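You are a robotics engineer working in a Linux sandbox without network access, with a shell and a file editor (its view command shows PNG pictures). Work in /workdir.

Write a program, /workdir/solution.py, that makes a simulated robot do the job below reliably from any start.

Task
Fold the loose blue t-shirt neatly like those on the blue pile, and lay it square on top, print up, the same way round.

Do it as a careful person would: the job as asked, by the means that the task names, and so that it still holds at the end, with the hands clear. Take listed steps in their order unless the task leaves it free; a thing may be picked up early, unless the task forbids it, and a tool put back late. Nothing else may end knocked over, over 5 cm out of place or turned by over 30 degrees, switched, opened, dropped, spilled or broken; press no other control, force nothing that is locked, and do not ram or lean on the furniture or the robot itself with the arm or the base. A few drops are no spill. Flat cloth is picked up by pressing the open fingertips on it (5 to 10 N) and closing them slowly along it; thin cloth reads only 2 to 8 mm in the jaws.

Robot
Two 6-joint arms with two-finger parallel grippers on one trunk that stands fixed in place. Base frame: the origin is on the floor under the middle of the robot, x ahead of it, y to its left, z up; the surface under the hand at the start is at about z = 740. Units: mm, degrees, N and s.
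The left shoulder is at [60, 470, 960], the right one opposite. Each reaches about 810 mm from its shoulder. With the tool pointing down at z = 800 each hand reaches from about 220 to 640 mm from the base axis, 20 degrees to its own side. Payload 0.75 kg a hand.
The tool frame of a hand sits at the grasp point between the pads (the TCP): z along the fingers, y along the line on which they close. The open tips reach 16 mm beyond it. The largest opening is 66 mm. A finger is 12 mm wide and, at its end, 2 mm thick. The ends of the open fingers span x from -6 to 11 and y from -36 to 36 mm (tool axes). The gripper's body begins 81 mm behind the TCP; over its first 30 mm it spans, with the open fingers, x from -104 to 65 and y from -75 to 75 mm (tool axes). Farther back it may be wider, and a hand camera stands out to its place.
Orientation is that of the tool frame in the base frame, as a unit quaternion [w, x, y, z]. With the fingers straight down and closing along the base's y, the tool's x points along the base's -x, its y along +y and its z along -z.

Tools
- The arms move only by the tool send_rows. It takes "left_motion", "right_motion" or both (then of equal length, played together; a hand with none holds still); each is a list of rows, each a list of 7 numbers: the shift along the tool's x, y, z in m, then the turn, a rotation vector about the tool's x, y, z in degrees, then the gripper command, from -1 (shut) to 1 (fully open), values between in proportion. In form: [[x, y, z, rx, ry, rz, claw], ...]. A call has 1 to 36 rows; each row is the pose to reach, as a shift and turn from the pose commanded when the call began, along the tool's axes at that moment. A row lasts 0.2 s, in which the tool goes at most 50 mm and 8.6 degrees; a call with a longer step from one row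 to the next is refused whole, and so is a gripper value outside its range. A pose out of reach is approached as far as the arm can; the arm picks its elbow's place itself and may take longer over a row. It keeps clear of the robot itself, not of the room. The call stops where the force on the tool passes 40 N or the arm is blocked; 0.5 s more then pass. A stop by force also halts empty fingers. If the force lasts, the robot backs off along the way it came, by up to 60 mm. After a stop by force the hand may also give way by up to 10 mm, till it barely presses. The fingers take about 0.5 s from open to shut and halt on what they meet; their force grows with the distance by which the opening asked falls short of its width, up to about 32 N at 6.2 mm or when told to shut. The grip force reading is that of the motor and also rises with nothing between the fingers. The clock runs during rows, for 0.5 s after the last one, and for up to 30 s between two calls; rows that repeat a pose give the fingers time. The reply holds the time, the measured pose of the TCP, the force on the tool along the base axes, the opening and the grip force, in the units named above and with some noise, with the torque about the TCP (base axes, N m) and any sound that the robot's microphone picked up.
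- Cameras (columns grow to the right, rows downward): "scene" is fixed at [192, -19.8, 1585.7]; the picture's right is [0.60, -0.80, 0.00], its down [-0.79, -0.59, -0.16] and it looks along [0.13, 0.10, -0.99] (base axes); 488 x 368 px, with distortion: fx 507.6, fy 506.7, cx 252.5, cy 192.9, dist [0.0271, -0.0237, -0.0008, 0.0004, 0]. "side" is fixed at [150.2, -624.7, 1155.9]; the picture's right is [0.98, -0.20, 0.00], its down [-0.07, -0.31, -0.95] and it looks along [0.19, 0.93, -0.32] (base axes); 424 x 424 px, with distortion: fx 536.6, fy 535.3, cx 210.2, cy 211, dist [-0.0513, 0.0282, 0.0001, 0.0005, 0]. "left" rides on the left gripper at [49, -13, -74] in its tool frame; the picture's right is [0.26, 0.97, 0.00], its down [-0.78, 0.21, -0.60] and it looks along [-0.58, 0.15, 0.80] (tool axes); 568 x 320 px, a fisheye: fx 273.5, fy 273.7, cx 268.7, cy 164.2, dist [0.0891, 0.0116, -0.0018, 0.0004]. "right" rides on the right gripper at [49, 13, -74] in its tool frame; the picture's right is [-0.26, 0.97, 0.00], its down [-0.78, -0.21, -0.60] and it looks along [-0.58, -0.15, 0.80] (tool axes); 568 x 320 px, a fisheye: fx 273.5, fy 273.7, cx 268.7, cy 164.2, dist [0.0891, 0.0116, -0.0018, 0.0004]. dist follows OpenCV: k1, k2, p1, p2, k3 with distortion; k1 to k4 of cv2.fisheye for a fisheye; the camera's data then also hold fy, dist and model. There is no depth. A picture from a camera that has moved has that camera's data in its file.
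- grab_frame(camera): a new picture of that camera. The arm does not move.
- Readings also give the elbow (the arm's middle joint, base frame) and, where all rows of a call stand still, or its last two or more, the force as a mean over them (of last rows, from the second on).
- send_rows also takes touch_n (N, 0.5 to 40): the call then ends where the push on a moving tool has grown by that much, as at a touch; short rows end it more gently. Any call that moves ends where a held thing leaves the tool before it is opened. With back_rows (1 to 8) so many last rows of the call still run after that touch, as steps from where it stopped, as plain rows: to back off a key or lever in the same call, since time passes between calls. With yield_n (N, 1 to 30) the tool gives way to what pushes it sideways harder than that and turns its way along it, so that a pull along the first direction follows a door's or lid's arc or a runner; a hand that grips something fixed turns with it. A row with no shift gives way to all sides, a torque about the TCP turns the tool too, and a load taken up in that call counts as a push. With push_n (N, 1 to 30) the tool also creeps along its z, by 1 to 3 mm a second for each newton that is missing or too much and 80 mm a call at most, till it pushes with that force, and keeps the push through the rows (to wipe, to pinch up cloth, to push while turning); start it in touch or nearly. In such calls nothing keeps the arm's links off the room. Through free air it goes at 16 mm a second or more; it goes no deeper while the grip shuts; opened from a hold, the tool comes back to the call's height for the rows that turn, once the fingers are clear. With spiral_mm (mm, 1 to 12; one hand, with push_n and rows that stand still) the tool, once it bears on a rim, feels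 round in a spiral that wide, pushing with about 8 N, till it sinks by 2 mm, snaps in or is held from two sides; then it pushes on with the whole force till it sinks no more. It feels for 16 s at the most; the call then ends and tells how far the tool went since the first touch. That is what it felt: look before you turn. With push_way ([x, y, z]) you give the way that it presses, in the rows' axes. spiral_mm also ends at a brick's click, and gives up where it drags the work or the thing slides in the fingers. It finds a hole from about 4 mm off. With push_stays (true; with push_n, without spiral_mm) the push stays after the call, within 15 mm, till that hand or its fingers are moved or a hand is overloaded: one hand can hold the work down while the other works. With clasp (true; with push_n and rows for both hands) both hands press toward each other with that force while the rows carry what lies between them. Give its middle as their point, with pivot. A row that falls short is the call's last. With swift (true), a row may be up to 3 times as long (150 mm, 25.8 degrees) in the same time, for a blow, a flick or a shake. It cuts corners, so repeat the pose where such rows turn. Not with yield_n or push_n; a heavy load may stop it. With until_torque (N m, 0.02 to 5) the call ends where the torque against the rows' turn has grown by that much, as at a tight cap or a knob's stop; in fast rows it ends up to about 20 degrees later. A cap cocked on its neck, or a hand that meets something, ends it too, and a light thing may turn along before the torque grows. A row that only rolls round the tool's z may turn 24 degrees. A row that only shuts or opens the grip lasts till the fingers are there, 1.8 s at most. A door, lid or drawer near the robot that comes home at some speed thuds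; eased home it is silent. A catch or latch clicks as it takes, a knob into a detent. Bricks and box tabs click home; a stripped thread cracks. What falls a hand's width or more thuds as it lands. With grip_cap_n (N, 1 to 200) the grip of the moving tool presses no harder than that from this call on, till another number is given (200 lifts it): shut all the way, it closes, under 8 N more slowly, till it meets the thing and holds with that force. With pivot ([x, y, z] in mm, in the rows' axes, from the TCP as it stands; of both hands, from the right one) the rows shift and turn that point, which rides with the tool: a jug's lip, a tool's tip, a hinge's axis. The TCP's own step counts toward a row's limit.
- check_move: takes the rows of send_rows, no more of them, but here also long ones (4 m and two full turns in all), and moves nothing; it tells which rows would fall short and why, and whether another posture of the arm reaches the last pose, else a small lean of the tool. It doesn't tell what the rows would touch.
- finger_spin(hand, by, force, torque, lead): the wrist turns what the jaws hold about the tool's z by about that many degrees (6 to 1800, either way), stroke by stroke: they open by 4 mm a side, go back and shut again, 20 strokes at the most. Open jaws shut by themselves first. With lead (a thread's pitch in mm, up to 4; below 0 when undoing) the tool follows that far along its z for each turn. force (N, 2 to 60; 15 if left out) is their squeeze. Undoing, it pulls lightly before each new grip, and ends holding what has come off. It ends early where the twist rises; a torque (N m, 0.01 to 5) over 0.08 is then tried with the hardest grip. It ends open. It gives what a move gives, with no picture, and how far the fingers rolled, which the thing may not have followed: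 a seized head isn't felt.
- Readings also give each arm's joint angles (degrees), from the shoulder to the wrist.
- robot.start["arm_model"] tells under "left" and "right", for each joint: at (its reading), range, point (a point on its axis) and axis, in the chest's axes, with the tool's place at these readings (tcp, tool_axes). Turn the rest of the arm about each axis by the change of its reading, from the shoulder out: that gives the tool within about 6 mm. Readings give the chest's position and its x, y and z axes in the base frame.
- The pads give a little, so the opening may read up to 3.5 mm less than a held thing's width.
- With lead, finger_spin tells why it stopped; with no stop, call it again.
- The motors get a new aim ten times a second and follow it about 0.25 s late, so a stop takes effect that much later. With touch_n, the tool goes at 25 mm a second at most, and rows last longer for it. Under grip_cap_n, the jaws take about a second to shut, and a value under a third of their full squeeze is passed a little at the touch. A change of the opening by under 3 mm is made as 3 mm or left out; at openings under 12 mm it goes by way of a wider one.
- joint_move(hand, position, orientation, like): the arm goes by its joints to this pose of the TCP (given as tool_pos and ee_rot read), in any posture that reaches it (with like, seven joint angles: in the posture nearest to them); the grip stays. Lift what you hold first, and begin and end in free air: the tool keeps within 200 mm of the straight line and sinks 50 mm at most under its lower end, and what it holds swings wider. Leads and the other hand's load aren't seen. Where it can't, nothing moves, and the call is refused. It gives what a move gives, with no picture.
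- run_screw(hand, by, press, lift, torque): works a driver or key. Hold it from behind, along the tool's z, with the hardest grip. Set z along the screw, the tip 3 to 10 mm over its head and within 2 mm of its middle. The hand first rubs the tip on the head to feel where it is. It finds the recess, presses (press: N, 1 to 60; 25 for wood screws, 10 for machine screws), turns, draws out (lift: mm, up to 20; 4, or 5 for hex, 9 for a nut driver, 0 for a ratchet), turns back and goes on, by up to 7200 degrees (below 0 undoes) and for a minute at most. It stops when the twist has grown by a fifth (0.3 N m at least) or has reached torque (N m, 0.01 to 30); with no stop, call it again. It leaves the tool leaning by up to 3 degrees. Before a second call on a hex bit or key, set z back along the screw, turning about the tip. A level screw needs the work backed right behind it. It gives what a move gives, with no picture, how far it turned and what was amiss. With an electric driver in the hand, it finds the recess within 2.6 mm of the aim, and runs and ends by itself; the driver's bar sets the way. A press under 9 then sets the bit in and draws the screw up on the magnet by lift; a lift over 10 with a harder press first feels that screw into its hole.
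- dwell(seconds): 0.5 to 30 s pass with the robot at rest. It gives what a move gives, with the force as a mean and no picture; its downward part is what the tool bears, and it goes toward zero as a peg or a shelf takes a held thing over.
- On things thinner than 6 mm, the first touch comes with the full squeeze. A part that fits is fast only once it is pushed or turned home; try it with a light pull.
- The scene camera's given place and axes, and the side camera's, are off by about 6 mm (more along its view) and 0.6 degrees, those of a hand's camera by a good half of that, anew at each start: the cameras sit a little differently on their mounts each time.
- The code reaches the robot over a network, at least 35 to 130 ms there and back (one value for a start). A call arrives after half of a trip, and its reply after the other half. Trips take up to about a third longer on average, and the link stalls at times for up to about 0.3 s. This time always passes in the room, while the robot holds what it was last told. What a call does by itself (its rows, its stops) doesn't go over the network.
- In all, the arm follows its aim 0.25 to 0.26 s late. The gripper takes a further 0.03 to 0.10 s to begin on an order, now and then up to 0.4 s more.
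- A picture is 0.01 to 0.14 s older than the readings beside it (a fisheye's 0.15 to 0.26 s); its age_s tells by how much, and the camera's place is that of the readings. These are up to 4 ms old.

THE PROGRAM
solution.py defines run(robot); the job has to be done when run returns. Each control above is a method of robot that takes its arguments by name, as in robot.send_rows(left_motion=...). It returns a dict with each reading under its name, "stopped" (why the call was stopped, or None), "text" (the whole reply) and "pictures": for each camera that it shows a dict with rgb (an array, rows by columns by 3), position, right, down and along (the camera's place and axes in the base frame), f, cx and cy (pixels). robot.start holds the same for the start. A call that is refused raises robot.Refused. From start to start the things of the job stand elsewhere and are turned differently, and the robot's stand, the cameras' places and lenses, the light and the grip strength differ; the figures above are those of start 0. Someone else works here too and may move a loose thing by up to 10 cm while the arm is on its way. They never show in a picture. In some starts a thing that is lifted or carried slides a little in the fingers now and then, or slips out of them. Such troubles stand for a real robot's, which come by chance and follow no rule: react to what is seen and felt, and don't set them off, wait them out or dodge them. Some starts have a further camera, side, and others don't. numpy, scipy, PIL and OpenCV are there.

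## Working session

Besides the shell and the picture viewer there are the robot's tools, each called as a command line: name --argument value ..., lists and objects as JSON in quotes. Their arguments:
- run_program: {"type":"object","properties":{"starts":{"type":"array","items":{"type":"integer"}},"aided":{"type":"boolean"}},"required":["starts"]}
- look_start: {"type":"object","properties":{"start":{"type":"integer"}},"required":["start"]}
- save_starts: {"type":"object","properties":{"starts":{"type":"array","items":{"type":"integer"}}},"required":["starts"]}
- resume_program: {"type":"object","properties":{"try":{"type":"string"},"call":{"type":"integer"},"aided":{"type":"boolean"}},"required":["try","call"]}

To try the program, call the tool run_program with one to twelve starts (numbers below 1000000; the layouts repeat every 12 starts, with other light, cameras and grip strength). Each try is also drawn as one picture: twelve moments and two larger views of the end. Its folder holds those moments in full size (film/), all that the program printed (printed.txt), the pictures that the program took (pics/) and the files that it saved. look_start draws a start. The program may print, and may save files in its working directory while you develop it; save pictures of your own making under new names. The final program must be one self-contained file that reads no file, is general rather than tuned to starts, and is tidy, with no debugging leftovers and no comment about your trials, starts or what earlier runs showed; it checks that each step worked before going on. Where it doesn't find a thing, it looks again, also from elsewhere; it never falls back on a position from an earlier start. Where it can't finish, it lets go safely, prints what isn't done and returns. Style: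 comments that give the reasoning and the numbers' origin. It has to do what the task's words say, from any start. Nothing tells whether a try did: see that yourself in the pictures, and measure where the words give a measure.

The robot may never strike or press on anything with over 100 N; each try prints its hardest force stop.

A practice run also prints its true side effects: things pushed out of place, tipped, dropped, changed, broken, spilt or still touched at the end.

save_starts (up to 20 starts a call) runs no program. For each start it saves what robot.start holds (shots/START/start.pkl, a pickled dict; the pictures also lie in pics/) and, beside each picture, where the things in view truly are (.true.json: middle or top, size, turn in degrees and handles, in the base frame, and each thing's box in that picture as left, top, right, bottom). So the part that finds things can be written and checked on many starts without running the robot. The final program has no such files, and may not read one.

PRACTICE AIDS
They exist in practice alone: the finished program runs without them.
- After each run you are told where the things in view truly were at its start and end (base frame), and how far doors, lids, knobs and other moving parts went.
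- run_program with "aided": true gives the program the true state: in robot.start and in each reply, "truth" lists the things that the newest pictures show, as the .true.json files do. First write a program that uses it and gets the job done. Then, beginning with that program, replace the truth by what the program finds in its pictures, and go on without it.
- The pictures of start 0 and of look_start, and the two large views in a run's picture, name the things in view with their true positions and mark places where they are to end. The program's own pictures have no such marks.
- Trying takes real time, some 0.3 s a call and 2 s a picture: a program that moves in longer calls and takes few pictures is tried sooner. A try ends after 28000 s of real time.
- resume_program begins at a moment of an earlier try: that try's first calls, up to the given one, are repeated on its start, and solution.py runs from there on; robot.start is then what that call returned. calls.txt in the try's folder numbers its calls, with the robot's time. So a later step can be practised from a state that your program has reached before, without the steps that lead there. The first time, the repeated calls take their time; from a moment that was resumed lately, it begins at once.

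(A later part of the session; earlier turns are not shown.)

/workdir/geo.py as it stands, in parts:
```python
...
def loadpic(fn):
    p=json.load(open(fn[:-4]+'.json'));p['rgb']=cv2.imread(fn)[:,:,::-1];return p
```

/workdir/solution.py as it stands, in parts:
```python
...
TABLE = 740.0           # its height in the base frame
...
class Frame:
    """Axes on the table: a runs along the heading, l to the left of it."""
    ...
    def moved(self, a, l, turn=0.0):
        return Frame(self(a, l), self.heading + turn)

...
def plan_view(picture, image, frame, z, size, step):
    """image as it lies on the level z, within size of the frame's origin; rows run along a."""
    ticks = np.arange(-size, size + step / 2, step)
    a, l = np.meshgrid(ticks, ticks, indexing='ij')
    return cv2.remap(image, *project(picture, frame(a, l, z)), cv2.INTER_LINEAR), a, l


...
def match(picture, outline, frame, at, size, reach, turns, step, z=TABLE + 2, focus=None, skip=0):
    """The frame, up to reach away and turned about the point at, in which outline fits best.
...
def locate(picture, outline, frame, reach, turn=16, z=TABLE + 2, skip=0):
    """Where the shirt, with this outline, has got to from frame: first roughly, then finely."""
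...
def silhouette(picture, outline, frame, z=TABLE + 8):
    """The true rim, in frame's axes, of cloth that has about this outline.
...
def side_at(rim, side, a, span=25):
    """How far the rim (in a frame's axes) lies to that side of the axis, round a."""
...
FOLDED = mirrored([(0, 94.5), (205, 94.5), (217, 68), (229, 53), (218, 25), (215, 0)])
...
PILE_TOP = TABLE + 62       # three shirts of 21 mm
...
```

run_program --starts '[276,277,278,279,280,281,282,283,284,285]'

```text
start 276: the program ran to its end; ended at 217 s after 154 calls; force stops 0; side effects: none; picture: runs/104_start276/film.png
truly, at the start (base frame, mm): blue t-shirt middle [457.0, -1.0, 742.0], its own corners (two of the hem, then the upper outer ends) [[304.0, -242.0, 742.0], [180.0, 67.0, 742.0], [469.0, 276.0, 743.0], [657.0, -192.0, 743.0]], the middle of its top edge [645.0, 75.0, 742.0], 100% lying open; folded blue t-shirt middle [363.0, 419.0, 792.0], turned -88.0 degrees; folded blue t-shirt middle [376.0, 420.0, 771.0], turned -87.0 degrees; folded blue t-shirt middle [369.0, 423.0, 750.0], turned -90.0 degrees
truly, at the end (base frame, mm): blue t-shirt middle [367.0, 423.0, 815.0], its own corners (two of the hem, then the upper outer ends) [[468.0, 452.0, 818.0], [461.0, 346.0, 808.0], [399.0, 445.0, 816.0], [366.0, 428.0, 807.0]], the middle of its top edge [470.0, 437.0, 809.0], 27% lying open; folded blue t-shirt middle [364.0, 419.0, 792.0], turned -88.0 degrees; folded blue t-shirt middle [376.0, 420.0, 771.0], turned -87.0 degrees; folded blue t-shirt middle [369.0, 423.0, 750.0], turned -90.0 degrees

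start 277: the program ran to its end; ended at 210 s after 139 calls; force stops 0; side effects: none; picture: runs/104_start277/film.png
truly, at the start (base frame, mm): blue t-shirt middle [432.0, 63.0, 742.0], its own corners (two of the hem, then the upper outer ends) [[191.0, -89.0, 742.0], [211.0, 243.0, 742.0], [562.0, 308.0, 743.0], [532.0, -195.0, 743.0]], the middle of its top edge [635.0, 51.0, 742.0], 100% lying open; folded blue t-shirt middle [373.0, 536.0, 792.0], turned -116.0 degrees; folded blue t-shirt middle [379.0, 533.0, 771.0], turned -115.0 degrees; folded blue t-shirt middle [376.0, 541.0, 750.0], turned -117.0 degrees
truly, at the end (base frame, mm): blue t-shirt middle [371.0, 536.0, 816.0], its own corners (two of the hem, then the upper outer ends) [[479.0, 560.0, 809.0], [421.0, 430.0, 808.0], [406.0, 537.0, 811.0], [378.0, 509.0, 810.0]], the middle of its top edge [468.0, 483.0, 804.0], 27% lying open; folded blue t-shirt middle [374.0, 535.0, 792.0], turned -116.0 degrees; folded blue t-shirt middle [379.0, 533.0, 771.0], turned -115.0 degrees; folded blue t-shirt middle [376.0, 541.0, 750.0], turned -117.0 degrees

start 278: the program ran to its end; ended at 175 s after 124 calls; force stops 0; side effects: none; picture: runs/104_start278/film.png
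truly, at the start (base frame, mm): blue t-shirt middle [458.0, 93.0, 742.0], its own corners (two of the hem, then the upper outer ends) [[243.0, -95.0, 742.0], [212.0, 237.0, 742.0], [549.0, 355.0, 743.0], [596.0, -148.0, 743.0]], the middle of its top edge [660.0, 112.0, 742.0], 100% lying open; folded blue t-shirt middle [398.0, 500.0, 792.0], turned -115.0 degrees; folded blue t-shirt middle [405.0, 496.0, 771.0], turned -113.0 degrees; folded blue t-shirt middle [401.0, 506.0, 750.0], turned -116.0 degrees
truly, at the end (base frame, mm): blue t-shirt middle [409.0, 501.0, 815.0], its own corners (two of the hem, then the upper outer ends) [[504.0, 519.0, 808.0], [459.0, 396.0, 808.0], [455.0, 511.0, 814.0], [425.0, 502.0, 807.0]], the middle of its top edge [503.0, 452.0, 801.0], 27% lying open; folded blue t-shirt middle [399.0, 499.0, 792.0], turned -115.0 degrees; folded blue t-shirt middle [405.0, 496.0, 771.0], turned -113.0 degrees; folded blue t-shirt middle [401.0, 506.0, 750.0], turned -116.0 degrees

start 279: the program ran to its end; ended at 209 s after 139 calls; force stops 0; side effects: none; picture: runs/104_start279/film.png
truly, at the start (base frame, mm): blue t-shirt middle [438.0, 28.0, 742.0], its own corners (two of the hem, then the upper outer ends) [[197.0, -123.0, 742.0], [218.0, 209.0, 742.0], [569.0, 273.0, 743.0], [537.0, -231.0, 743.0]], the middle of its top edge [641.0, 16.0, 742.0], 100% lying open; folded blue t-shirt middle [375.0, 505.0, 792.0], turned -114.0 degrees
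truly, at the end (base frame, mm): blue t-shirt middle [362.0, 503.0, 815.0], its own corners (two of the hem, then the upper outer ends) [[471.0, 527.0, 808.0], [412.0, 401.0, 807.0], [415.0, 548.0, 824.0], [370.0, 478.0, 807.0]], the middle of its top edge [454.0, 439.0, 804.0], 26% lying open; folded blue t-shirt middle [377.0, 504.0, 792.0], turned -115.0 degrees; folded blue t-shirt middle [383.0, 500.0, 771.0], turned -113.0 degrees; folded blue t-shirt middle [380.0, 510.0, 750.0], turned -116.0 degrees

start 280: the program ran to its end; ended at 199 s after 151 calls; force stops 0; side effects: none; picture: runs/104_start280/film.png
truly, at the start (base frame, mm): blue t-shirt middle [451.0, 41.0, 742.0], its own corners (two of the hem, then the upper outer ends) [[212.0, -115.0, 742.0], [228.0, 218.0, 742.0], [578.0, 287.0, 743.0], [554.0, -217.0, 743.0]], the middle of its top edge [654.0, 31.0, 742.0], 100% lying open; folded blue t-shirt middle [339.0, 468.0, 792.0], turned -106.0 degrees; folded blue t-shirt middle [347.0, 460.0, 771.0], turned -105.0 degrees; folded blue t-shirt middle [342.0, 469.0, 750.0], turned -108.0 degrees
truly, at the end (base frame, mm): blue t-shirt middle [327.0, 467.0, 816.0], its own corners (two of the hem, then the upper outer ends) [[430.0, 510.0, 808.0], [400.0, 377.0, 808.0], [373.0, 489.0, 812.0], [332.0, 459.0, 807.0]], the middle of its top edge [425.0, 432.0, 810.0], 25% lying open; folded blue t-shirt middle [341.0, 467.0, 792.0], turned -106.0 degrees; folded blue t-shirt middle [348.0, 459.0, 771.0], turned -105.0 degrees; folded blue t-shirt middle [343.0, 468.0, 750.0], turned -108.0 degrees

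start 281: the program ran to its end; ended at 229 s after 148 calls; force stops 0; side effects: none; picture: runs/104_start281/film.png
truly, at the start (base frame, mm): blue t-shirt middle [446.0, -66.0, 742.0], its own corners (two of the hem, then the upper outer ends) [[228.0, -250.0, 742.0], [202.0, 82.0, 742.0], [541.0, 194.0, 743.0], [580.0, -308.0, 743.0]], the middle of its top edge [648.0, -50.0, 742.0], 100% lying open; folded blue t-shirt middle [395.0, 393.0, 792.0], turned -90.0 degrees; folded blue t-shirt middle [407.0, 392.0, 771.0], turned -89.0 degrees; folded blue t-shirt middle [399.0, 396.0, 750.0], turned -92.0 degrees
truly, at the end (base frame, mm): blue t-shirt middle [385.0, 394.0, 815.0], its own corners (two of the hem, then the upper outer ends) [[469.0, 470.0, 808.0], [473.0, 324.0, 808.0], [424.0, 429.0, 808.0], [420.0, 342.0, 826.0]], the middle of its top edge [499.0, 399.0, 804.0], 27% lying open; folded blue t-shirt middle [395.0, 393.0, 792.0], turned -90.0 degrees; folded blue t-shirt middle [408.0, 392.0, 771.0], turned -89.0 degrees; folded blue t-shirt middle [399.0, 395.0, 750.0], turned -92.0 degrees

start 282: the program ran to its end; ended at 190 s after 135 calls; force stops 0; side effects: none; picture: runs/104_start282/film.png
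truly, at the start (base frame, mm): blue t-shirt middle [444.0, -66.0, 742.0], its own corners (two of the hem, then the upper outer ends) [[216.0, -238.0, 742.0], [209.0, 95.0, 742.0], [553.0, 189.0, 743.0], [565.0, -316.0, 743.0]], the middle of its top edge [647.0, -61.0, 742.0], 100% lying open; folded blue t-shirt middle [398.0, 495.0, 792.0], turned -70.0 degrees; folded blue t-shirt middle [409.0, 496.0, 771.0], turned -69.0 degrees; folded blue t-shirt middle [402.0, 501.0, 750.0], turned -72.0 degrees
truly, at the end (base frame, mm): blue t-shirt middle [390.0, 492.0, 816.0], its own corners (two of the hem, then the upper outer ends) [[448.0, 595.0, 808.0], [492.0, 469.0, 808.0], [401.0, 482.0, 807.0], [435.0, 474.0, 822.0]], the middle of its top edge [490.0, 530.0, 806.0], 27% lying open; folded blue t-shirt middle [398.0, 495.0, 792.0], turned -70.0 degrees; folded blue t-shirt middle [409.0, 496.0, 771.0], turned -69.0 degrees; folded blue t-shirt middle [402.0, 501.0, 750.0], turned -72.0 degrees

start 283: the program ran to its end; ended at 200 s after 142 calls; force stops 0; side effects: none; picture: runs/104_start283/film.png
truly, at the start (base frame, mm): blue t-shirt middle [430.0, 40.0, 742.0], its own corners (two of the hem, then the upper outer ends) [[189.0, -111.0, 742.0], [210.0, 221.0, 742.0], [561.0, 285.0, 743.0], [528.0, -219.0, 743.0]], the middle of its top edge [633.0, 28.0, 742.0], 100% lying open; folded blue t-shirt middle [377.0, 409.0, 792.0], turned -80.0 degrees; folded blue t-shirt middle [389.0, 415.0, 771.0], turned -79.0 degrees; folded blue t-shirt middle [382.0, 419.0, 750.0], turned -82.0 degrees
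truly, at the end (base frame, mm): blue t-shirt middle [372.0, 421.0, 816.0], its own corners (two of the hem, then the upper outer ends) [[447.0, 502.0, 809.0], [469.0, 356.0, 808.0], [391.0, 492.0, 832.0], [399.0, 389.0, 807.0]], the middle of its top edge [479.0, 449.0, 805.0], 26% lying open; folded blue t-shirt middle [377.0, 409.0, 792.0], turned -80.0 degrees; folded blue t-shirt middle [389.0, 415.0, 771.0], turned -79.0 degrees; folded blue t-shirt middle [382.0, 419.0, 750.0], turned -82.0 degrees

start 284: the program ran to its end; ended at 196 s after 137 calls; force stops 0; side effects: none; picture: runs/104_start284/film.png
truly, at the start (base frame, mm): blue t-shirt middle [428.0, -39.0, 742.0], its own corners (two of the hem, then the upper outer ends) [[205.0, -217.0, 742.0], [188.0, 115.0, 742.0], [530.0, 219.0, 743.0], [556.0, -285.0, 743.0]], the middle of its top edge [631.0, -28.0, 742.0], 100% lying open; folded blue t-shirt middle [408.0, 385.0, 792.0], turned -69.0 degrees; folded blue t-shirt middle [419.0, 384.0, 771.0], turned -67.0 degrees; folded blue t-shirt middle [412.0, 388.0, 750.0], turned -70.0 degrees
truly, at the end (base frame, mm): blue t-shirt middle [418.0, 387.0, 815.0], its own corners (two of the hem, then the upper outer ends) [[465.0, 495.0, 808.0], [538.0, 363.0, 803.0], [464.0, 397.0, 808.0], [470.0, 378.0, 816.0]], the middle of its top edge [510.0, 431.0, 811.0], 28% lying open; folded blue t-shirt middle [409.0, 385.0, 792.0], turned -69.0 degrees; folded blue t-shirt middle [419.0, 384.0, 771.0], turned -67.0 degrees; folded blue t-shirt middle [412.0, 388.0, 750.0], turned -70.0 degrees

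start 285: the program ran to its end; ended at 204 s after 133 calls; force stops 0; side effects: none; picture: runs/104_start285/film.png
truly, at the start (base frame, mm): blue t-shirt middle [451.0, 53.0, 742.0], its own corners (two of the hem, then the upper outer ends) [[223.0, -119.0, 742.0], [216.0, 214.0, 742.0], [560.0, 308.0, 743.0], [572.0, -197.0, 742.0]], the middle of its top edge [654.0, 57.0, 742.0], 100% lying open; folded blue t-shirt middle [388.0, 442.0, 792.0], turned -79.0 degrees; folded blue t-shirt middle [400.0, 447.0, 771.0], turned -77.0 degrees; folded blue t-shirt middle [393.0, 452.0, 750.0], turned -80.0 degrees
truly, at the end (base frame, mm): blue t-shirt middle [378.0, 449.0, 816.0], its own corners (two of the hem, then the upper outer ends) [[467.0, 520.0, 808.0], [473.0, 371.0, 808.0], [398.0, 520.0, 832.0], [352.0, 460.0, 808.0]], the middle of its top edge [484.0, 468.0, 807.0], 27% lying open; folded blue t-shirt middle [389.0, 442.0, 792.0], turned -79.0 degrees; folded blue t-shirt middle [400.0, 447.0, 771.0], turned -77.0 degrees; folded blue t-shirt middle [393.0, 452.0, 750.0], turned -80.0 degrees
```

```bash
cd /workdir; tail -3 tr.txt; cat tr.py; cat e3.py; cat z1.py
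```

```text
103_272 558 401 637 493 623 361 647 408 408 385 -69
103_273 382 447 452 517 489 389 492 470 389 442 -78
103_274 356 412 407 510 472 378 455 454 373 411 -69
# start: shirt middle, hem corner x2, neck, top pile shirt (x,y,turned) or None, second (x,y,turned)
import numpy as np,sys
exec(open('src/a_base.py').read())
D={}
for l in open('tr.txt'):
    v=l.split()
    if v and v[0].startswith(sys.argv[1]):D[v[0]]=list(map(float,v[1:]))
for k,v in D.items():
    F=Frame(v[8:10],v[10]+90).moved(-114.5,0)
    m,h1,h2,n=[F.local(np.array(v[i:i+2])) for i in (0,2,4,6)]
    print(k,'middle',(m-(114.5,0)).round(),'hem',h1.round(),h2.round(),'hem mid l',round((h1[1]+h2[1])/2),'neck',n.round())
# unaided runs: bare pile view and last top view, rectified about the pile as the program's own gauge finds it; outline of the pile's nominal size drawn in
import glob,cv2,numpy as np,sys
from geo import *
exec(open('solution.py').read())
ims=[]
for r in sorted(glob.glob(f'runs/{sys.argv[1]}*'),key=lambda r:int(r.split('start')[1])):
    if r.endswith("272"):continue
    ps=[p for p in map(loadpic,sorted(glob.glob(r+'/pics/*left.png'))[1:]) if p['position'][2]>1060 and p['along'][2]<-.9]
    last=ps[-1];same=[p for p in ps if np.linalg.norm(np.array(p['position'])-last['position'])<8 and np.dot(p['right'],last['right'])>.999]
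    t=[l.split() for l in open('tr.txt') if l.startswith(r[5:9]+r.split('start')[1]+' ')][0];F=Frame(np.array(t[9:11],float),float(t[11])+90).moved(-114.5,0)
    for bare in same[:-1][::-1][::-1]:
        try:G=locate(bare,PILE,F,60,z=PILE_RIM)
        except Trouble:continue
        for _ in range(2):
            rim=silhouette(bare,PILE,G,PILE_RIM);G=centred(G,rim,(45,165)).moved(near_end(rim),0)
        break
    rim=silhouette(last,FOLDED,G,PILE_TOP+10);v=rim[rim[:,0]<215]
    print(r[5:],'near',near_end(rim).round(),'left',[round(side_at(rim,1,a,15)) for a in (30,100,170)],v[:,1].max().round(),'right',[round(side_at(rim,-1,a,15)) for a in (30,100,170)],-v[:,1].min().round(),'width',np.ptp(v[:,1]).round())
    im=np.ascontiguousarray(plan_view(last,np.ascontiguousarray(last['rgb'][:,:,::-1]),G.moved(115,0),PILE_TOP+10,160,1)[0][::-1,::-1])
    P=np.array([(160-l,160-(a-115)) for a,l in PILE]).round().astype('i4');cv2.polylines(im,[P],True,(0,255,255),1)
    cv2.putText(im,r.split('start')[1],(3,14),0,0.45,(0,255,255),1);ims.append(im)
c=4
while len(ims)%c:ims.append(ims[0]*0)
cv2.imwrite('m.png',np.vstack([np.hstack(ims[i:i+c]) for i in range(0,len(ims),c)]))
import glob,cv2,numpy as np,sys
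from geo import *
exec(open('solution.py').read())
ims=[]
for k in sys.argv[2:]:
    r=f'runs/{sys.argv[1]}_start{k}'
    ps=[p for p in map(loadpic,sorted(glob.glob(r+'/pics/*left.png'))[1:]) if p['position'][2]>1060 and p['along'][2]<-.9]
    last=ps[-1];same=[p for p in ps if np.linalg.norm(np.array(p['position'])-last['position'])<8 and np.dot(p['right'],last['right'])>.999]
    t=[l.split() for l in open('tr.txt') if l.startswith(r[5:9]+k+' ')][0];F=Frame(np.array(t[9:11],float),float(t[11])+90).moved(-114.5,0)
    for bare in same[:-1]:
        try:G=locate(bare,PILE,F,60,z=PILE_RIM)
        except Trouble:continue
        for _ in range(2):
            rim=silhouette(bare,PILE,G,PILE_RIM);G=centred(G,rim,(45,165)).moved(near_end(rim),0)
        break
    row=[]
    for p,z in ((bare,PILE_RIM),(last,PILE_TOP+10)):
        im=np.ascontiguousarray(plan_view(p,np.ascontiguousarray(p['rgb'][:,:,::-1]),G.moved(115,0),z,140,.5)[0][::-1,::-1])
        for l in range(-120,121,10):cv2.line(im,(280-2*l,0),(280-2*l,8 if l%50 else 16),(0,255,255),1)
        for a in range(-20,251,10):cv2.line(im,(0,280-2*(a-115)),(8 if a%50 else 16,280-2*(a-115)),(0,255,255),1)
        cv2.putText(im,k,(20,34),0,0.6,(0,255,255),1);row.append(im)
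    ims.append(np.vstack(row))
cv2.imwrite('m1.png',np.hstack(ims))
```

```bash
cd /workdir; cat >> tr.txt <<E
104_276 367 423 468 452 461 346 470 437 364 419 -88
104_277 371 536 479 560 421 430 468 483 374 535 -116
104_278 409 501 504 519 459 396 503 452 399 499 -115
104_279 362 503 471 527 412 401 454 439 377 504 -115
104_280 327 467 430 510 400 377 425 432 341 467 -106
104_281 385 394 469 470 473 324 499 399 395 393 -90
104_282 390 492 448 595 492 469 490 530 398 495 -70
104_283 372 421 447 502 469 356 479 449 377 409 -80
104_284 418 387 465 495 538 363 510 431 409 385 -69
104_285 378 449 467 520 473 371 484 468 389 442 -79
E
python tr.py 104; python e3.py 104; for d in runs/104_*; do echo $d $(cat $d/printed.txt); done
```

```text
104_276 middle [3. 4.] hem [220.  29.] [209. -76.] hem mid l -23 neck [221.  14.]
104_277 middle [-3. -0.] hem [198.  68.] [203. -74.] hem mid l -3 neck [222.  -6.]
104_278 middle [8. 6.] hem [201.  63.] [212. -68.] hem mid l -3 neck [229.   1.]
104_279 middle [-13.  -7.] hem [190.  61.] [190. -79.] hem mid l -9 neck [212. -26.]
104_280 middle [-13.  -4.] hem [188.  66.] [196. -70.] hem mid l -2 neck [205. -10.]
104_281 middle [-10.   1.] hem [188.  77.] [192. -69.] hem mid l 4 neck [218.   6.]
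104_282 middle [-9. -0.] hem [196.  77.] [194. -57.] hem mid l 10 neck [213.   1.]
104_283 middle [-3. 13.] hem [200.  79.] [196. -68.] hem mid l 6 neck [222.  22.]
104_284 middle [ 9. -1.] hem [206.  83.] [227. -67.] hem mid l 8 neck [225.   7.]
104_285 middle [-9.  9.] hem [206.  62.] [183. -86.] hem mid l -12 neck [213.   7.]
104_start276 near 6.0 left [86, 94, 101] 103.0 right [87, 90, 94] 95.0 width 198.0
104_start277 near 4.0 left [82, 87, 90] 91.0 right [91, 98, 99] 99.0 width 190.0
104_start278 near 6.0 left [83, 89, 102] 102.0 right [83, 87, 92] 94.0 width 196.0
104_start279 near -4.0 left [78, 87, 87] 88.0 right [98, 109, 112] 113.0 width 201.0
104_start280 near -2.0 left [90, 96, 101] 102.0 right [96, 108, 116] 116.0 width 218.0
104_start281 near -4.0 left [91, 93, 99] 100.0 right [90, 95, 98] 100.0 width 200.0
104_start282 near -2.0 left [87, 99, 100] 103.0 right [90, 100, 104] 106.0 width 209.0
104_start283 near 2.0 left [90, 100, 109] 111.0 right [76, 82, 87] 94.0 width 205.0
104_start284 near 8.0 left [82, 95, 106] 108.0 right [86, 101, 114] 120.0 width 228.0
104_start285 near 2.0 left [98, 105, 108] 110.0 right [80, 94, 103] 108.0 width 218.0
runs/104_start276
runs/104_start277
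runs/104_start278
runs/104_start279
runs/104_start280
runs/104_start281
runs/104_start282
runs/104_start283
runs/104_start284
runs/104_start285
```

View /workdir/m.png

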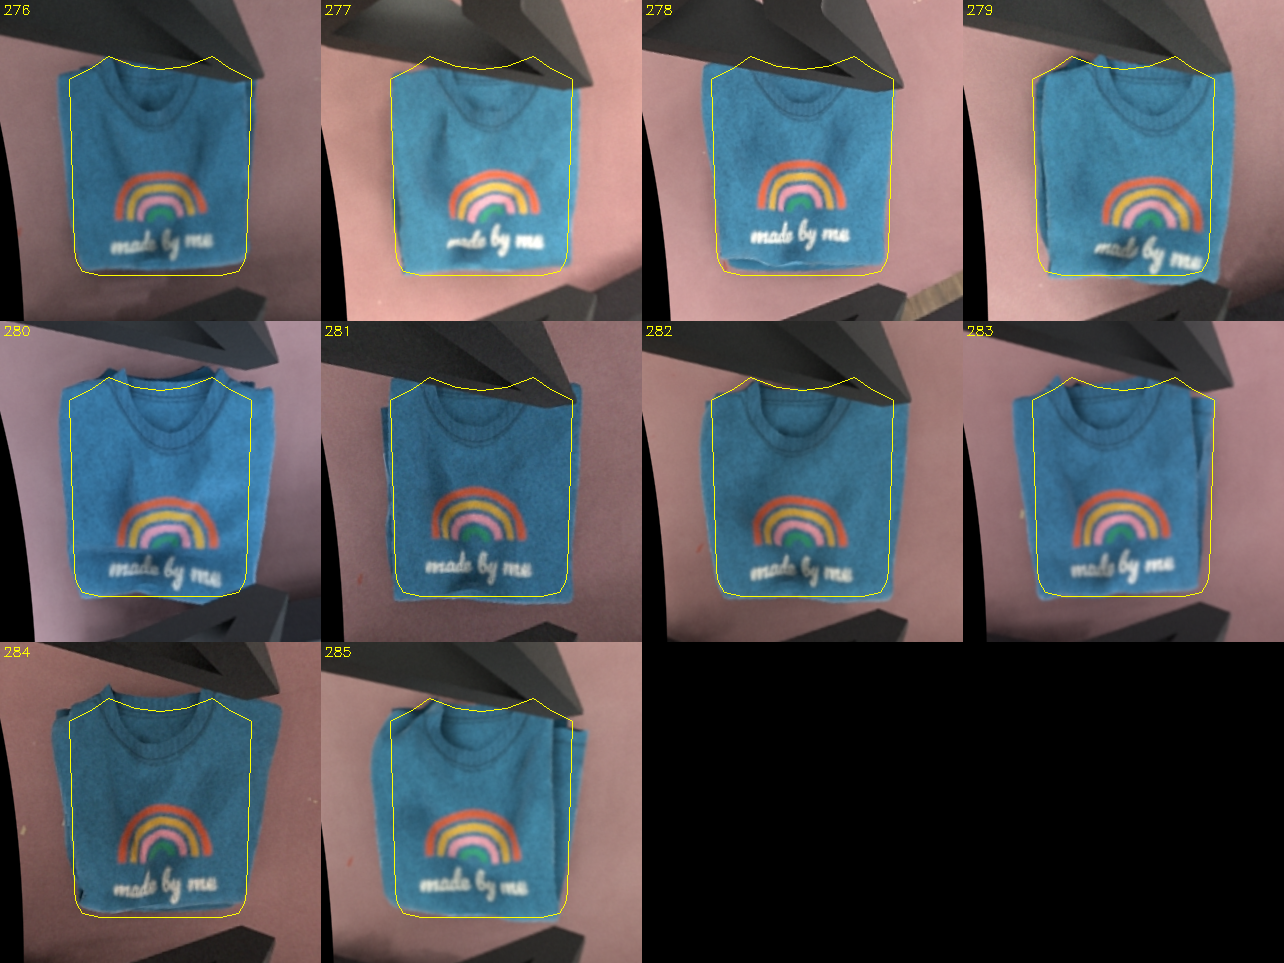

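```bash
cd /workdir; ls src; wc -l src/*; sed -n '/^def fold_first_side/,/^def sight_end/p' solution.py | head -420
```

```text
a_base.py
b_see.py
c_grip.py
d_fold.py
dev.py
e_lay.py
f_run.py
p1.py
r1.py
rs.py
x1.py
x2.py
x3.py
x4.py
x5.py
x6.py
x7.py
x8.py
x9.py
y1.py
y2.py
  248 src/a_base.py
  219 src/b_see.py
  187 src/c_grip.py
  271 src/d_fold.py
   48 src/dev.py
  260 src/e_lay.py
   42 src/f_run.py
   24 src/p1.py
   21 src/r1.py
    1 src/rs.py
   34 src/x1.py
    8 src/x2.py
    0 src/x3.py
    3 src/x4.py
   12 src/x5.py
    8 src/x6.py
   34 src/x7.py
   22 src/x8.py
   11 src/x9.py
   14 src/y1.py
    5 src/y2.py
 1472 total
def fold_first_side(arms):
    # The search spans all the table on which both hands can work.
    frame, _ = find(arms, SHIRT, Frame((220, 0), 0), 200, 48)
    # A hand reaches across the shirt only if it lies toward that hand's side.
    side = 1 if frame(330, 0)[1] > 0 else -1
    return side, *fold_side(arms, frame, SHIRT, side, HALF_WIDTHS, False)


def fold_second_side(arms, side, frame, lies):
    """Folds the side opposite to this one, so far that the two together leave the right width."""
    outline = one_side_folded(side, lies)
    frame, picture = find(arms, outline, frame, SHIFTED)
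    frame = locate(picture, SHIRT, frame, 9, 2, skip=side)
    rim = silhouette(picture, outline, frame)
    first = np.array([side_at(rim, side, a) for a in (40, 200, 360)])
    widths = np.clip(2 * HALF_WIDTHS - first[[0, 2]], HALF_WIDTHS - (5, 2), HALF_WIDTHS + 4)
    return fold_side(arms, frame, one_side_folded(side, first), -side, widths, True)[0]


def find_strip(arms, frame):
    """The frame of the shirt with both sides folded (origin at the middle of the hem), and its rim."""
    frame, picture = find(arms, STRIP, frame, SHIFTED, z=TABLE + 8)
    for _ in range(2):
        rim = silhouette(picture, STRIP, frame)
        frame = centred(frame, rim, (70, 360)).moved(near_end(rim), 0)
    rim = silhouette(picture, STRIP, frame)
    return frame, rim


def off_station(frame, spare, margin=0):
    """By how many millimetres the strip misses the place where both hands can fold it in half.

    Leaning as far as it may, a hand reaches 712 mm from its shoulder, of which 24 are kept for
    its error. At the hem it must keep off the base plate.
    """
    far = max(np.linalg.norm((frame(410, 80 * SIDE[h]) - SHOULDER[h])[:2]) for h in HANDS) - 688 + margin
    near = 175 - min(frame(0, l)[0] for l in (-80, 80))
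    return np.linalg.norm(np.maximum([far + spare, near + spare, 3 * (abs(frame.heading) - 9) + spare], 0))


def draw_back(arms, frame, margin):
    """Pulls the strip by a corner of the hem until its far end is in reach. Pushed cloth would buckle."""
    frame, rim = find_strip(arms, frame)
    for _ in range(3):
        if off_station(frame, 0, margin) < 2:
            break
        # Of the pulls that lead away from the cloth, the shortest that leaves 9 mm to spare.
        plans = [(side, length * unit(frame.heading + side * slant)) for side in (1, -1)
                 for length in range(10, 130, 5) for slant in range(90, 201, 10)]
        side, pull = min(plans, key=lambda plan: 0.1 * np.linalg.norm(plan[1])
                         + off_station(dragged(frame, (35, 80 * plan[0]), plan[1], 125), 9, margin))
        goal, width = dragged(frame, (35, 80 * side), pull, 125), side_at(rim, side, 35)
        if off_station(goal, 0, margin) > off_station(frame, 0, margin) - 2:
            break
        corner = Spot(hand_on(side), rim, frame, (35, width * side), -180 * side, 36, 24,
                      z=TABLE + 6, least=16, roll=2, straight=True)
        pinch(arms, [corner], within=9)
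        arms.play({corner.hand: [pose(corner.hand, corner.frame(*corner.got, CLOTH + corner.rise + 10), corner.rot)]})
        drag(arms, corner.hand, pull, goal.heading - frame.heading)
        let_go(arms, [corner.hand], 36)
        arms.park([corner.hand])
        frame, rim = find_strip(arms, goal)
    return frame, rim


def upper_half(arms, frame):
    """The frame of the fold, and how far each held corner has still to go toward the hem."""
    picture = arms.picture('scene')
    # The round fold stands out most 15 mm up. The rainbow before it has colours like the table's.
    l, ends = edge_beyond(picture, frame, (150, 320), np.arange(-75, 76), TABLE + 15, last=True)
    l, ends = l[ends > ends.max(initial=0) - 25], ends[ends > ends.max(initial=0) - 25]
    ends = line_through(l, ends, (40, -40), np.full(2, np.median(ends) if len(l) else 240))
    fold = frame.moved(ends.mean(), 0, 180)
    # The hem gets hidden, so the rainbow tells the upper half's length.
    mark = rainbow(picture, fold, TABLE + 28, [0]).origin[0]
    # At 63 mm from the fold, the shoulders just cover the hem. The fold rolls half as far as the corners go.
    return fold, np.clip(2 * (63 - mark + ends - ends.mean()), 0, 70)


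def misalignment(arms, frame, rim):
    """How far the held corners lie to the left of the hem, which may have swung aside."""
    picture, swung = arms.picture('scene'), []
    for side in (1, -1):
        # An arm may hide a side. Next to the lifted half, the hem's end spreads by 3 mm a side.
        _, edge = edge_beyond(picture, frame.moved(0, 0, 90 * side), (45, 150), -side * np.arange(10, 70))
        if len(edge) > 5:
            swung.append(side * (np.median(edge) - side_at(rim, side, 45) - 3))
    # The hem's end, under the corners, has swung about a third farther than the sides that show.
    swing = 1.3 * np.clip(swung, -15, 15).mean() if swung else 0
    return np.mean([frame.local(arms.tip(h))[1] for h in HANDS]) - swing


def take_corners(arms, frame):
    """Pinches both shoulder corners. If that fails they may lie farther out than they look, and are drawn nearer."""
    for margin in (4, 18, 30):
        frame, rim = draw_back(arms, frame, margin)
        # Along each corner's diagonal, and deep enough to take the folded-in shoulder too: four layers in all.
        corners = [Spot(hand_on(side), rim, frame, rim[np.argmax(rim @ unit(45 * side)[:2])], -45 * side, 44, 32,
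                        top=CLOTH + 4, z=TABLE + 7) for side in (1, -1)]
        try:
            # The thick corner curls up round a pressing finger, which blurs the look taken in touch.
            pinch(arms, corners, within=13, thinnest=1.8)
            return frame, rim, corners
        except Trouble:
            arms.clear()
    raise Trouble('the shoulder corners could not be taken')


def carry_corner(frame, corner, lead):
    """The poses in which a hand carries its shoulder corner over toward the hem, and by lead to the left."""
    side, path = SIDE[corner.hand], []
    lengths = np.r_[0, np.cumsum(np.linalg.norm(np.diff(HALF_FOLD, axis=0), axis=1))]
    begin, end = HALF_FOLD[[0, -1], 0]
    taken = corner.frame(*corner.got, corner.top + corner.rise - CLOTH)
    # Each corner lands 9 mm farther in than it was, and flies 6 more inside, so that the shoulders stay slack.
    landing = frame(begin + end - corner.got[0], corner.got[1] + lead - 9 * side)
    for length in np.linspace(0, lengths[-1], 24):
        a, up = (np.interp(length, lengths, column) for column in HALF_FOLD.T)
        u = (begin - a) / (begin - end)
        tip = (1 - u) * taken + u * landing + [0, -6 * side * np.sin(u * np.pi), CLOTH + up]
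        # Each hand turns as its corner does, and lands leaning inward, which keeps the two apart.
        k = min(u / 0.8, 1)
        tilt = tilt_of(corner.rot) * (1 - k) + 34 * k + 8 * np.sin(k * np.pi)
        path.append(pose(corner.hand, tip, posture(frame.heading + corner.azimuth * (1 - k) - 128 * side * k, tilt)))
    return path


def fold_in_half(arms, frame):
    """Lays the collar end over the hem, by both shoulder corners, which brings the print up."""
    frame, rim, corners = take_corners(arms, frame)
    unmoved(arms, STRIP, frame, 32, TABLE + 8)
    # The hands' cameras found the corners a little aside; over half of that error is the same at the hem.
    lead = LEAD + 0.6 * np.mean([frame.local(corner.frame.origin)[1] for corner in corners])
    arms.play({corner.hand: carry_corner(frame, corner, lead) for corner in corners})

    # The strip slides as its end is lifted, so the corners land short and then go on by sight.
    aside = np.clip(misalignment(arms, frame, rim) - lead, -20, 20)
    for tries in range(3):
        fold, ahead = upper_half(arms, frame)
        if tries == 2 or (tries and ahead.max() < 14):
            break
        arms.play({h: [pose(h, *arms.nudge(h, np.array([give - u * by, -u * aside, up]) @ frame.axes))
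                       for u, give, up in HOP] for h, by in zip(HANDS, ahead)})
        aside = 0
    let_go(arms, HANDS, 34, away={h: 22 * unit(frame.heading + 135 * SIDE[h]) for h in HANDS})
    # Up and outward first, so that the hands pass neither over the shirt nor by each other as they turn back.
    arms.play({h: [pose(h, frame(120, SIDE[h] * 170, CLOTH + 170), posture(frame.heading - 110 * SIDE[h], 36), 34)]
               for h in HANDS})
    arms.park()
    return fold


# ------------------------------------------------------------------ laying

# The frame of a folded shirt has its origin in the middle of the fold and heads for the collar.
FOLDED = mirrored([(0, 94.5), (205, 94.5), (217, 68), (229, 53), (218, 25), (215, 0)])
# The shirts on the pile have rounder corners, and their rims stand out most 8 mm under their tops.
PILE = mirrored([(0, 60), (4, 78), (14, 84), (25, 86), (196, 91), (208, 68), (219, 52), (209, 25), (206, 0)])
PILE_TOP = TABLE + 62       # three shirts of 21 mm
PILE_RIM = PILE_TOP - 8
# Lifted by its side, the shirt's open corner droops, and the pile's wall would tuck it under. So the
# shirt is towed on this much too far out, where that corner hangs past the pile, and drawn back after.
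OVERHANG = 52
LAST_DRAW = 34      # so much of that is kept for a second pull, which corrects the first
# Pinching the fold, the hand moves inward by nearly a finger's stroke. The finger on the cloth then stays
# put, instead of dragging wrinkles into the upper half.
FOLD_GIVE = 20
BALANCE = 102       # from the fold to abreast of the middle of the weight
# The towing tips' height over the pile's top, by their place across it. They rise just before its wall at -95,
# and so high that the hand bears most of the shirt: dragged over that edge, it would draw the pile's top one along.
CLIMB = [(-150, -37), (-130, 10), (-110, 45), (-85, 75), (-55, 105), (-25, 118)]
# From there they sink on an arc round the shirt's trailing side, to a shirt's thickness up; by the way still to go.
SETTLE = [(-70, 118), (-42, 92), (-18, 58), (0, 18)]


def find_packet(arms, frame):
    """The frame and the rim of the folded shirt, which lies about in this frame, and the picture of it."""
    frame, picture = find(arms, FOLDED, frame, SHIFTED, 32, TABLE + 14)
    rim = silhouette(picture, FOLDED, frame, TABLE + 14)
    fold = near_end(rim)
    return frame.moved(fold, 0), rim - (fold, 0), picture


def find_mark(arms, frame):
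    """Checks that the shirt lies folded with its print up. Gives its frame, and the rainbow's place in that."""
    frame, _, picture = find_packet(arms, frame)
    return frame, rainbow(picture, frame, TABLE + 28).origin[:2]


def find_pile(arms):
    """The frame of the pile's top shirt, to within the few centimetres that a hand's camera is off."""
    # The scene camera seldom sees the pile. These views cover the left hand's reach beside the shirt.
    for place in ((380, 460), (380, 660), (560, 460), (560, 660), (380, 280)):
        for _ in range(3):
            picture = look_down(arms, place)
            guess = Frame(place, 0).moved(-115, 0)
            frame, fit = match(picture, PILE, guess, (115, 0), 260, 180, range(-90, 90, 6), 6, PILE_RIM)
            if fit < 0.6 or np.linalg.norm(frame(115, 0)[:2] - place) < 45:
                break
            place = frame(115, 0)[:2]
        frame, fit = match(picture, PILE, frame, (115, 0), 170, 12, np.arange(-6, 6.1), 1.5, PILE_RIM)
        if fit > 0.8:
            # The rainbow stands 55 mm from the fold; the other way round it would lie beyond the middle.
            if rainbow(picture, frame, PILE_TOP).origin[0] > 100 or abs(frame.heading) > 60:
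                raise Trouble('the pile does not head away from the robot, as it must for the left hand')
            return frame
    raise Trouble('the pile was not found')


def gauge_pile(arms, frame):
    """A view from above the bare pile, and the pile's frame in it.

    The camera is a few degrees off, but alike each time in that view. So the shirt is later measured against this.
    """
    for _ in range(3):
        view = frame.moved(135, 12)     # the pile and the shirt's overhang then show between the fingers
        picture = look_down(arms, view.origin, view.heading)
        frame = locate(picture, PILE, frame, SHIFTED, z=PILE_RIM)
        if np.linalg.norm(frame(135, 12) - view.origin) < 18:
            break
    for _ in range(2):
        rim = silhouette(picture, PILE, frame, PILE_RIM)
        frame = centred(frame, rim, (45, 165)).moved(near_end(rim), 0)
    return view, frame


def survey_pile(arms, frame):
    """The pile's frame as the left hand reads it in the posture in which it lays the shirt down."""
    far = Spot('left', PILE, frame, (196, 91), 0, 66, 43, PILE_TOP, PILE_RIM)
    shoulder = sight(arms, far, (120, 70, 30))
    near = Spot('left', PILE, far.frame, (40, 86.5), 0, 66, 43, PILE_TOP, PILE_RIM, straight=True)
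    heading = bearing(shoulder - sight(arms, near, (30,))) - bearing(far.edge - near.edge)
    arms.play({'left': near.above([90])})
    return Frame(shoulder, heading).moved(*-far.edge)


def turn_round(arms, frame, pile):
    """Tows the shirt by the middle of its fold to the pile's right, and swings it round there.

    It follows like a trailer whose axle lies 152 mm behind the hand. So the way is planned for that
    axle: a swing to face the goal, a straight run, and a swing to the pile's heading.
    """
    arms.park(['left'])
    frame, rim, _ = find_packet(arms, frame)
    grip = Spot('left', rim, frame, (0, 0), -270, 44, 27, z=TABLE + 12, thick=30, roll=4, straight=True)
    pinch(arms, [grip], within=7, give=FOLD_GIVE)
    unmoved(arms, FOLDED, frame, 36, TABLE + 14)
    # 335 mm from the pile's axis the swinging hand clears it, even if the pile was seen 30 mm off.
    # From 410 to 560 mm out, the hand keeps off the base plate and in reach.
    drawbar, beside = 152, -335
    axle = drawbar + grip.got[0] + FOLD_GIVE - 8
    start, goal = grip.frame(axle, grip.got[1]), pile(axle + OVERHANG, beside)
    goal[0] = np.clip(goal[0], 410, 560)
    while pile.local(goal)[1] > beside:
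        goal[1] -= 2
    # The shirt trails the hand's swing by 8 degrees. Headed farther to the right, its side would be out of reach.
    way, heading = bearing(goal - start), max(pile.heading, -8)
    axles = ([(start, t) for t in np.linspace(frame.heading - 180, way, 8)]
             + [(start + (goal - start) * u, way) for u in np.linspace(0, 1, 10)[1:]]
             + [(goal, t) for t in np.linspace(way, heading + 188, 22)[1:]])
    arms.play({'left': [pose('left', at + drawbar * unit(t) + [0, 0, TABLE + 25], posture(t - 90), spare=35)
                        for at, t in axles]})
    let_go(arms, ['left'], 40, away={'left': 22 * unit(heading + 188)})
    arms.play({'left': [pose('left', np.r_[goal[:2], TABLE + 190], posture(20), 66)]})
    arms.park(['left'])
    return Frame(goal, heading).moved(-axle, 0)


def take_side(arms, frame, rim):
    """Pinches both halves at the shirt's left side, abreast of the middle of its weight."""
    # A straight side does not tell the place along it, so the hand first sights the fold's corner.
    corner = Spot('left', rim, frame, (0, side_at(rim, 1, 30)), 0, 44, 26, z=TABLE + 18, thick=30, roll=4)
    sight(arms, corner, (90, 50, 24))
    grip = Spot('left', rim, corner.frame, (BALANCE, side_at(rim, 1, BALANCE)), 0, 66, 56,
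                z=TABLE + 12, thick=30, roll=4, straight=True)
    # One half alone reads about 4 mm in the jaws, and would be pulled off the other.
    pinch(arms, [grip], within=7, thinnest=5.5, give=10)
    unmoved(arms, FOLDED, frame, 36, TABLE + 14)
    return grip


def tow_onto(arms, frame, pile):
    """Tows the shirt by its side up onto the pile. Held so, it has its axle 130 mm behind the hand."""
    frame, rim, _ = find_packet(arms, frame)
    view, seen = gauge_pile(arms, pile)
    pile = survey_pile(arms, seen)
    grip = take_side(arms, frame, rim)
    drawbar, last = 130, grip.got[1] - 12       # the jaws have gathered this much cloth, which spreads again
    begun, arrive = grip.frame.heading + 90, pile.heading + 90
    start = grip.frame(*grip.got) - drawbar * unit(begun)
    end = pile(grip.got[0] + OVERHANG, last) - drawbar * unit(arrive)
    # The axle runs on a Bezier curve that does its turning early, on the table, and meets the pile square.
    u, span = np.linspace(0, 1, 200)[:, None], np.linalg.norm(end - start)
    axle = ((1 - u) ** 3 * start + 3 * u * (1 - u) ** 2 * (start + 0.2 * span * unit(begun))
            + 3 * u ** 2 * (1 - u) * (end - 0.6 * span * unit(arrive)) + u ** 3 * end)
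    travel = np.array([bearing(step) for step in np.gradient(axle, axis=0)])
    tips = axle + drawbar * np.array([unit(t) for t in travel])
    profile = np.array(CLIMB + [(last + l, up) for l, up in SETTLE])
    tips[:, 2] = PILE_TOP + np.interp(pile.local(tips)[:, 1], *profile.T)
    length = np.r_[0, np.cumsum(np.linalg.norm(np.diff(tips, axis=0), axis=1))]
    picks = np.searchsorted(length, np.linspace(0, length[-1] - 1e-6, 2 + int(length[-1] / 34)))
    arms.play({'left': [pose('left', tips[i], posture(travel[i] - 90 + grip.azimuth), spare=35) for i in picks]})
    let_go(arms, ['left'], 40, away={'left': 28 * unit(arrive)})
    return pile, view, seen


def on_pile(arms, view, seen, mark):
    """The shirt's frame in the axes of the pile, which was seen so in this view.

    Blue on blue its fold is hard to see, but its rainbow stands at mark on it, and its sides show against the table.
    """
    picture = look_down(arms, view.origin, view.heading)
    # Towing draws the upper half, and the rainbow with it, 4 mm toward the fold and 8 mm to the left.
    lies = rainbow(picture, seen, PILE_TOP + 28).moved(4 - mark[0], -8 - mark[1])
    # A finger hides what lies beyond the pile's far end.
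    stations = 45, np.clip(190 - lies.origin[0], 110, 165)
    for _ in range(2):
        rim = silhouette(picture, FOLDED, seen.moved(*lies.origin[:2], lies.heading), PILE_TOP + 10)
        lies = centred(lies, rim, stations)
    if abs(lies(BALANCE, 0)[1]) > 60:
        raise Trouble('the shirt did not get onto the pile')
    # The towed side lies higher, and so looks 4 mm wider than it is.
    return lies.moved(0, -2)


def misfit(lies):
    """How far the corners of a shirt with this frame, in the pile's axes, are from lying evenly on it."""
    corners = FOLDED[[0, 1, -2, -1]]
    return np.linalg.norm(lies(*corners.T)[:, :2] - corners, axis=1)


def best_draw(lies):
    """The place on the fold to take, and the pull, that leave the shirt squarest. Off the middle, a pull turns it."""
    def end(l, pull):
        return dragged(lies, (18, l), pull, 65, BALANCE)

    # Each pull is made as long as it takes to bring the fold to the pile's; near a corner the grip is less sure.
    plans = [(l, np.array([-lies.origin[0], aside, 0])) for l in range(-55, 41, 5) for aside in range(-30, 31, 6)]
    plans = [(l, pull - (end(l, pull).origin[0], 0, 0)) for l, pull in plans]
    return min(plans, key=lambda plan: (misfit(end(*plan)) ** 2).mean() + (plan[0] / 8) ** 2)


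def sight_end(arms, pile):
```

```bash
cd /workdir; ls runs/104_start285/pics | tr '\n' ' '; echo; ls *.py | tr '\n' ' '; cat > st.py <<'E'
import glob,cv2,numpy as np,sys
from geo import *
exec(open('solution.py').read())
rows=[]
for k in sys.argv[2:]:
    r=f'runs/{sys.argv[1]}_start{k}'
    ps=[(f,loadpic(f)) for f in sorted(glob.glob(r+'/pics/*_left.png')+glob.glob(r+'/pics/*_right.png')+glob.glob(r+'/pics/*_scene.png'))]
    print(k,[(f.split('/')[-1][:-4],int(p['position'][2])) for f,p in ps])
E
python st.py 104 285
```

```text
000_left.json 000_left.png 000_right.json 000_right.png 000_scene.json 000_scene.png 000_side.json 000_side.png 002_scene.json 002_scene.png 004_left.json 004_left.png 008_left.json 008_left.png 011_scene.json 011_scene.png 014_scene.json 014_scene.png 016_scene.json 016_scene.png 020_scene.json 020_scene.png 022_right.json 022_right.png 026_right.json 026_right.png 028_scene.json 028_scene.png 031_scene.json 031_scene.png 033_scene.json 033_scene.png 037_scene.json 037_scene.png 040_left.json 040_left.png 042_left.json 042_left.png 050_scene.json 050_scene.png 052_left.json 052_left.png 053_right.json 053_right.png 058_left.json 058_left.png 059_right.json 059_right.png 061_scene.json 061_scene.png 064_scene.json 064_scene.png 065_scene.json 065_scene.png 067_scene.json 067_scene.png 072_scene.json 072_scene.png 074_left.json 074_left.png 077_scene.json 077_scene.png 079_left.json 079_left.png 084_scene.json 084_scene.png 092_scene.json 092_scene.png 094_left.json 094_left.png 097_left.json 097_left.png 099_left.json 099_left.png 102_left.json 102_left.png 104_left.json 104_left.png 109_scene.json 109_scene.png 114_left.json 114_left.png 116_left.json 116_left.png 118_left.json 118_left.png 134_left.json 134_left.png 136_left.json 136_left.png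 153_left.json 153_left.png 
an2.py an3.py an4.py an5.py an6.py an7.py cv.py e2.py e3.py e4.py e5.py e6.py e7.py ed.py ev.py f1.py f2.py f3.py f4.py f5.py f6.py f7.py f8.py f9.py g1.py g10.py g2.py g3.py g4.py g5.py g6.py g7.py g8.py g9.py geo.py h2.py h3.py h4.py hl.py hv.py k1.py mk.py mm.py mont.py ms.py nv.py ov.py pv.py rk.py rs.py solution.py sq.py t1.py t10.py t11.py t12.py t13.py t14.py t15.py t16.py t17.py t18.py t19.py t2.py t20.py t21.py t22.py t23.py t24.py t25.py t26.py t27.py t28.py t29.py t3.py t30.py t31.py t32.py t33.py t34.py t35.py t36.py t4.py t5.py t6.py t7.py t8.py t9.py tm.py tr.py tv.py tv2.py v1.py v2.py v3.py v4.py z1.py z2.py z3.py z4.py zv.py 285 [('000_left', 1061), ('000_right', 1112), ('000_scene', 1563), ('002_scene', 1563), ('004_left', 864), ('008_left', 832), ('011_scene', 1563), ('014_scene', 1563), ('016_scene', 1563), ('020_scene', 1563), ('022_right', 860), ('026_right', 829), ('028_scene', 1563), ('031_scene', 1563), ('033_scene', 1563), ('037_scene', 1563), ('040_left', 844), ('042_left', 822), ('050_scene', 1563), ('052_left', 815), ('053_right', 832), ('058_left', 785), ('059_right', 798), ('061_scene', 1563), ('064_scene', 1563), ('065_scene', 1563), ('067_scene', 1563), ('072_scene', 1563), ('074_left', 1134), ('077_scene', 1563), ('079_left', 884), ('084_scene', 1563), ('092_scene', 1563), ('094_left', 1135), ('097_left', 933), ('099_left', 926), ('102_left', 892), ('104_left', 893), ('109_scene', 1563), ('114_left', 1132), ('116_left', 956), ('118_left', 957), ('134_left', 1132), ('136_left', 959), ('153_left', 1134)]
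```

```bash
cd /workdir; cat > st.py <<'E'
import glob,cv2,numpy as np,sys
from geo import *
exec(open('solution.py').read())
cols=[]
def show(p,F,z,a=115,tag=''):
    im=np.ascontiguousarray(plan_view(p,np.ascontiguousarray(p['rgb'][:,:,::-1]),F.moved(a,0),z,140,1)[0][::-1,::-1])
    cv2.putText(im,tag,(3,14),0,0.45,(0,255,255),1);return im
for k in sys.argv[1:]:
    r=glob.glob(f'runs/10*_start{k}')[-1]
    fs=sorted(glob.glob(r+'/pics/*_left.png')+glob.glob(r+'/pics/*_scene.png'))[2:]
    ps=[loadpic(f) for f in fs]
    hi=[i for i,(f,p) in enumerate(zip(fs,ps)) if 'left' in f and p['position'][2]>1060 and p['along'][2]<-.9]
    sc=[i for i,f in enumerate(fs) if 'scene' in f]
    i1=max(i for i in sc if i<hi[0]); 
    g=[i for i in hi if i>min(j for j in sc if j>hi[0])]
    i2=max(i for i in sc if i<g[0])
    t=[l.split() for l in open('tr.txt') if l.startswith(r[5:9]+k+' ')][0];F=Frame(np.array(t[9:11],float),float(t[11])+90).moved(-114.5,0)
    col=[]
    i0=max(i for i in sc if i<i1)
    for i,h in ((i1,180),(i2,0)):
        guess=Frame((400,0),h).moved(-115,0)
        f,fit=match(ps[i],FOLDED,guess,(115,0),330,220,range(-42,43,6),6,TABLE+14)
        f=locate(ps[i],FOLDED,f,20,z=TABLE+14)
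        rim=silhouette(ps[i],FOLDED,f,TABLE+14)
        print(k,h,'widths',[round(side_at(rim,1,a,15)+side_at(rim,-1,a,15)) for a in (30,100,170)],end='  ')
        col.append(show(ps[i],f,TABLE+20,tag=k+' '+fs[i].split('/')[-1][:3]))
    print()
    late=[i for i in hi if i>max(sc)]
    for i in (late[0],late[-1]):
        col.append(show(ps[i],F,PILE_TOP+10,a=145 if i==late[0] else 115,tag=fs[i].split('/')[-1][:3]))
    cols.append(np.vstack(col))
cv2.imwrite('m2.png',np.hstack(cols))
E
python st.py 273 283 285 284 280 279
```

```text
273 180 widths [180, 186, 190]  273 0 widths [164, 176, 185]  
283 180 widths [171, 177, 180]  283 0 widths [165, 174, 180]  
285 180 widths [184, 188, 189]  285 0 widths [171, 182, 185]  
284 180 widths [172, 184, 192]  284 0 widths [170, 184, 191]  
280 180 widths [174, 188, 195]  280 0 widths [168, 188, 198]  
279 180 widths [188, 201, 207]  279 0 widths [176, 196, 201]  
```

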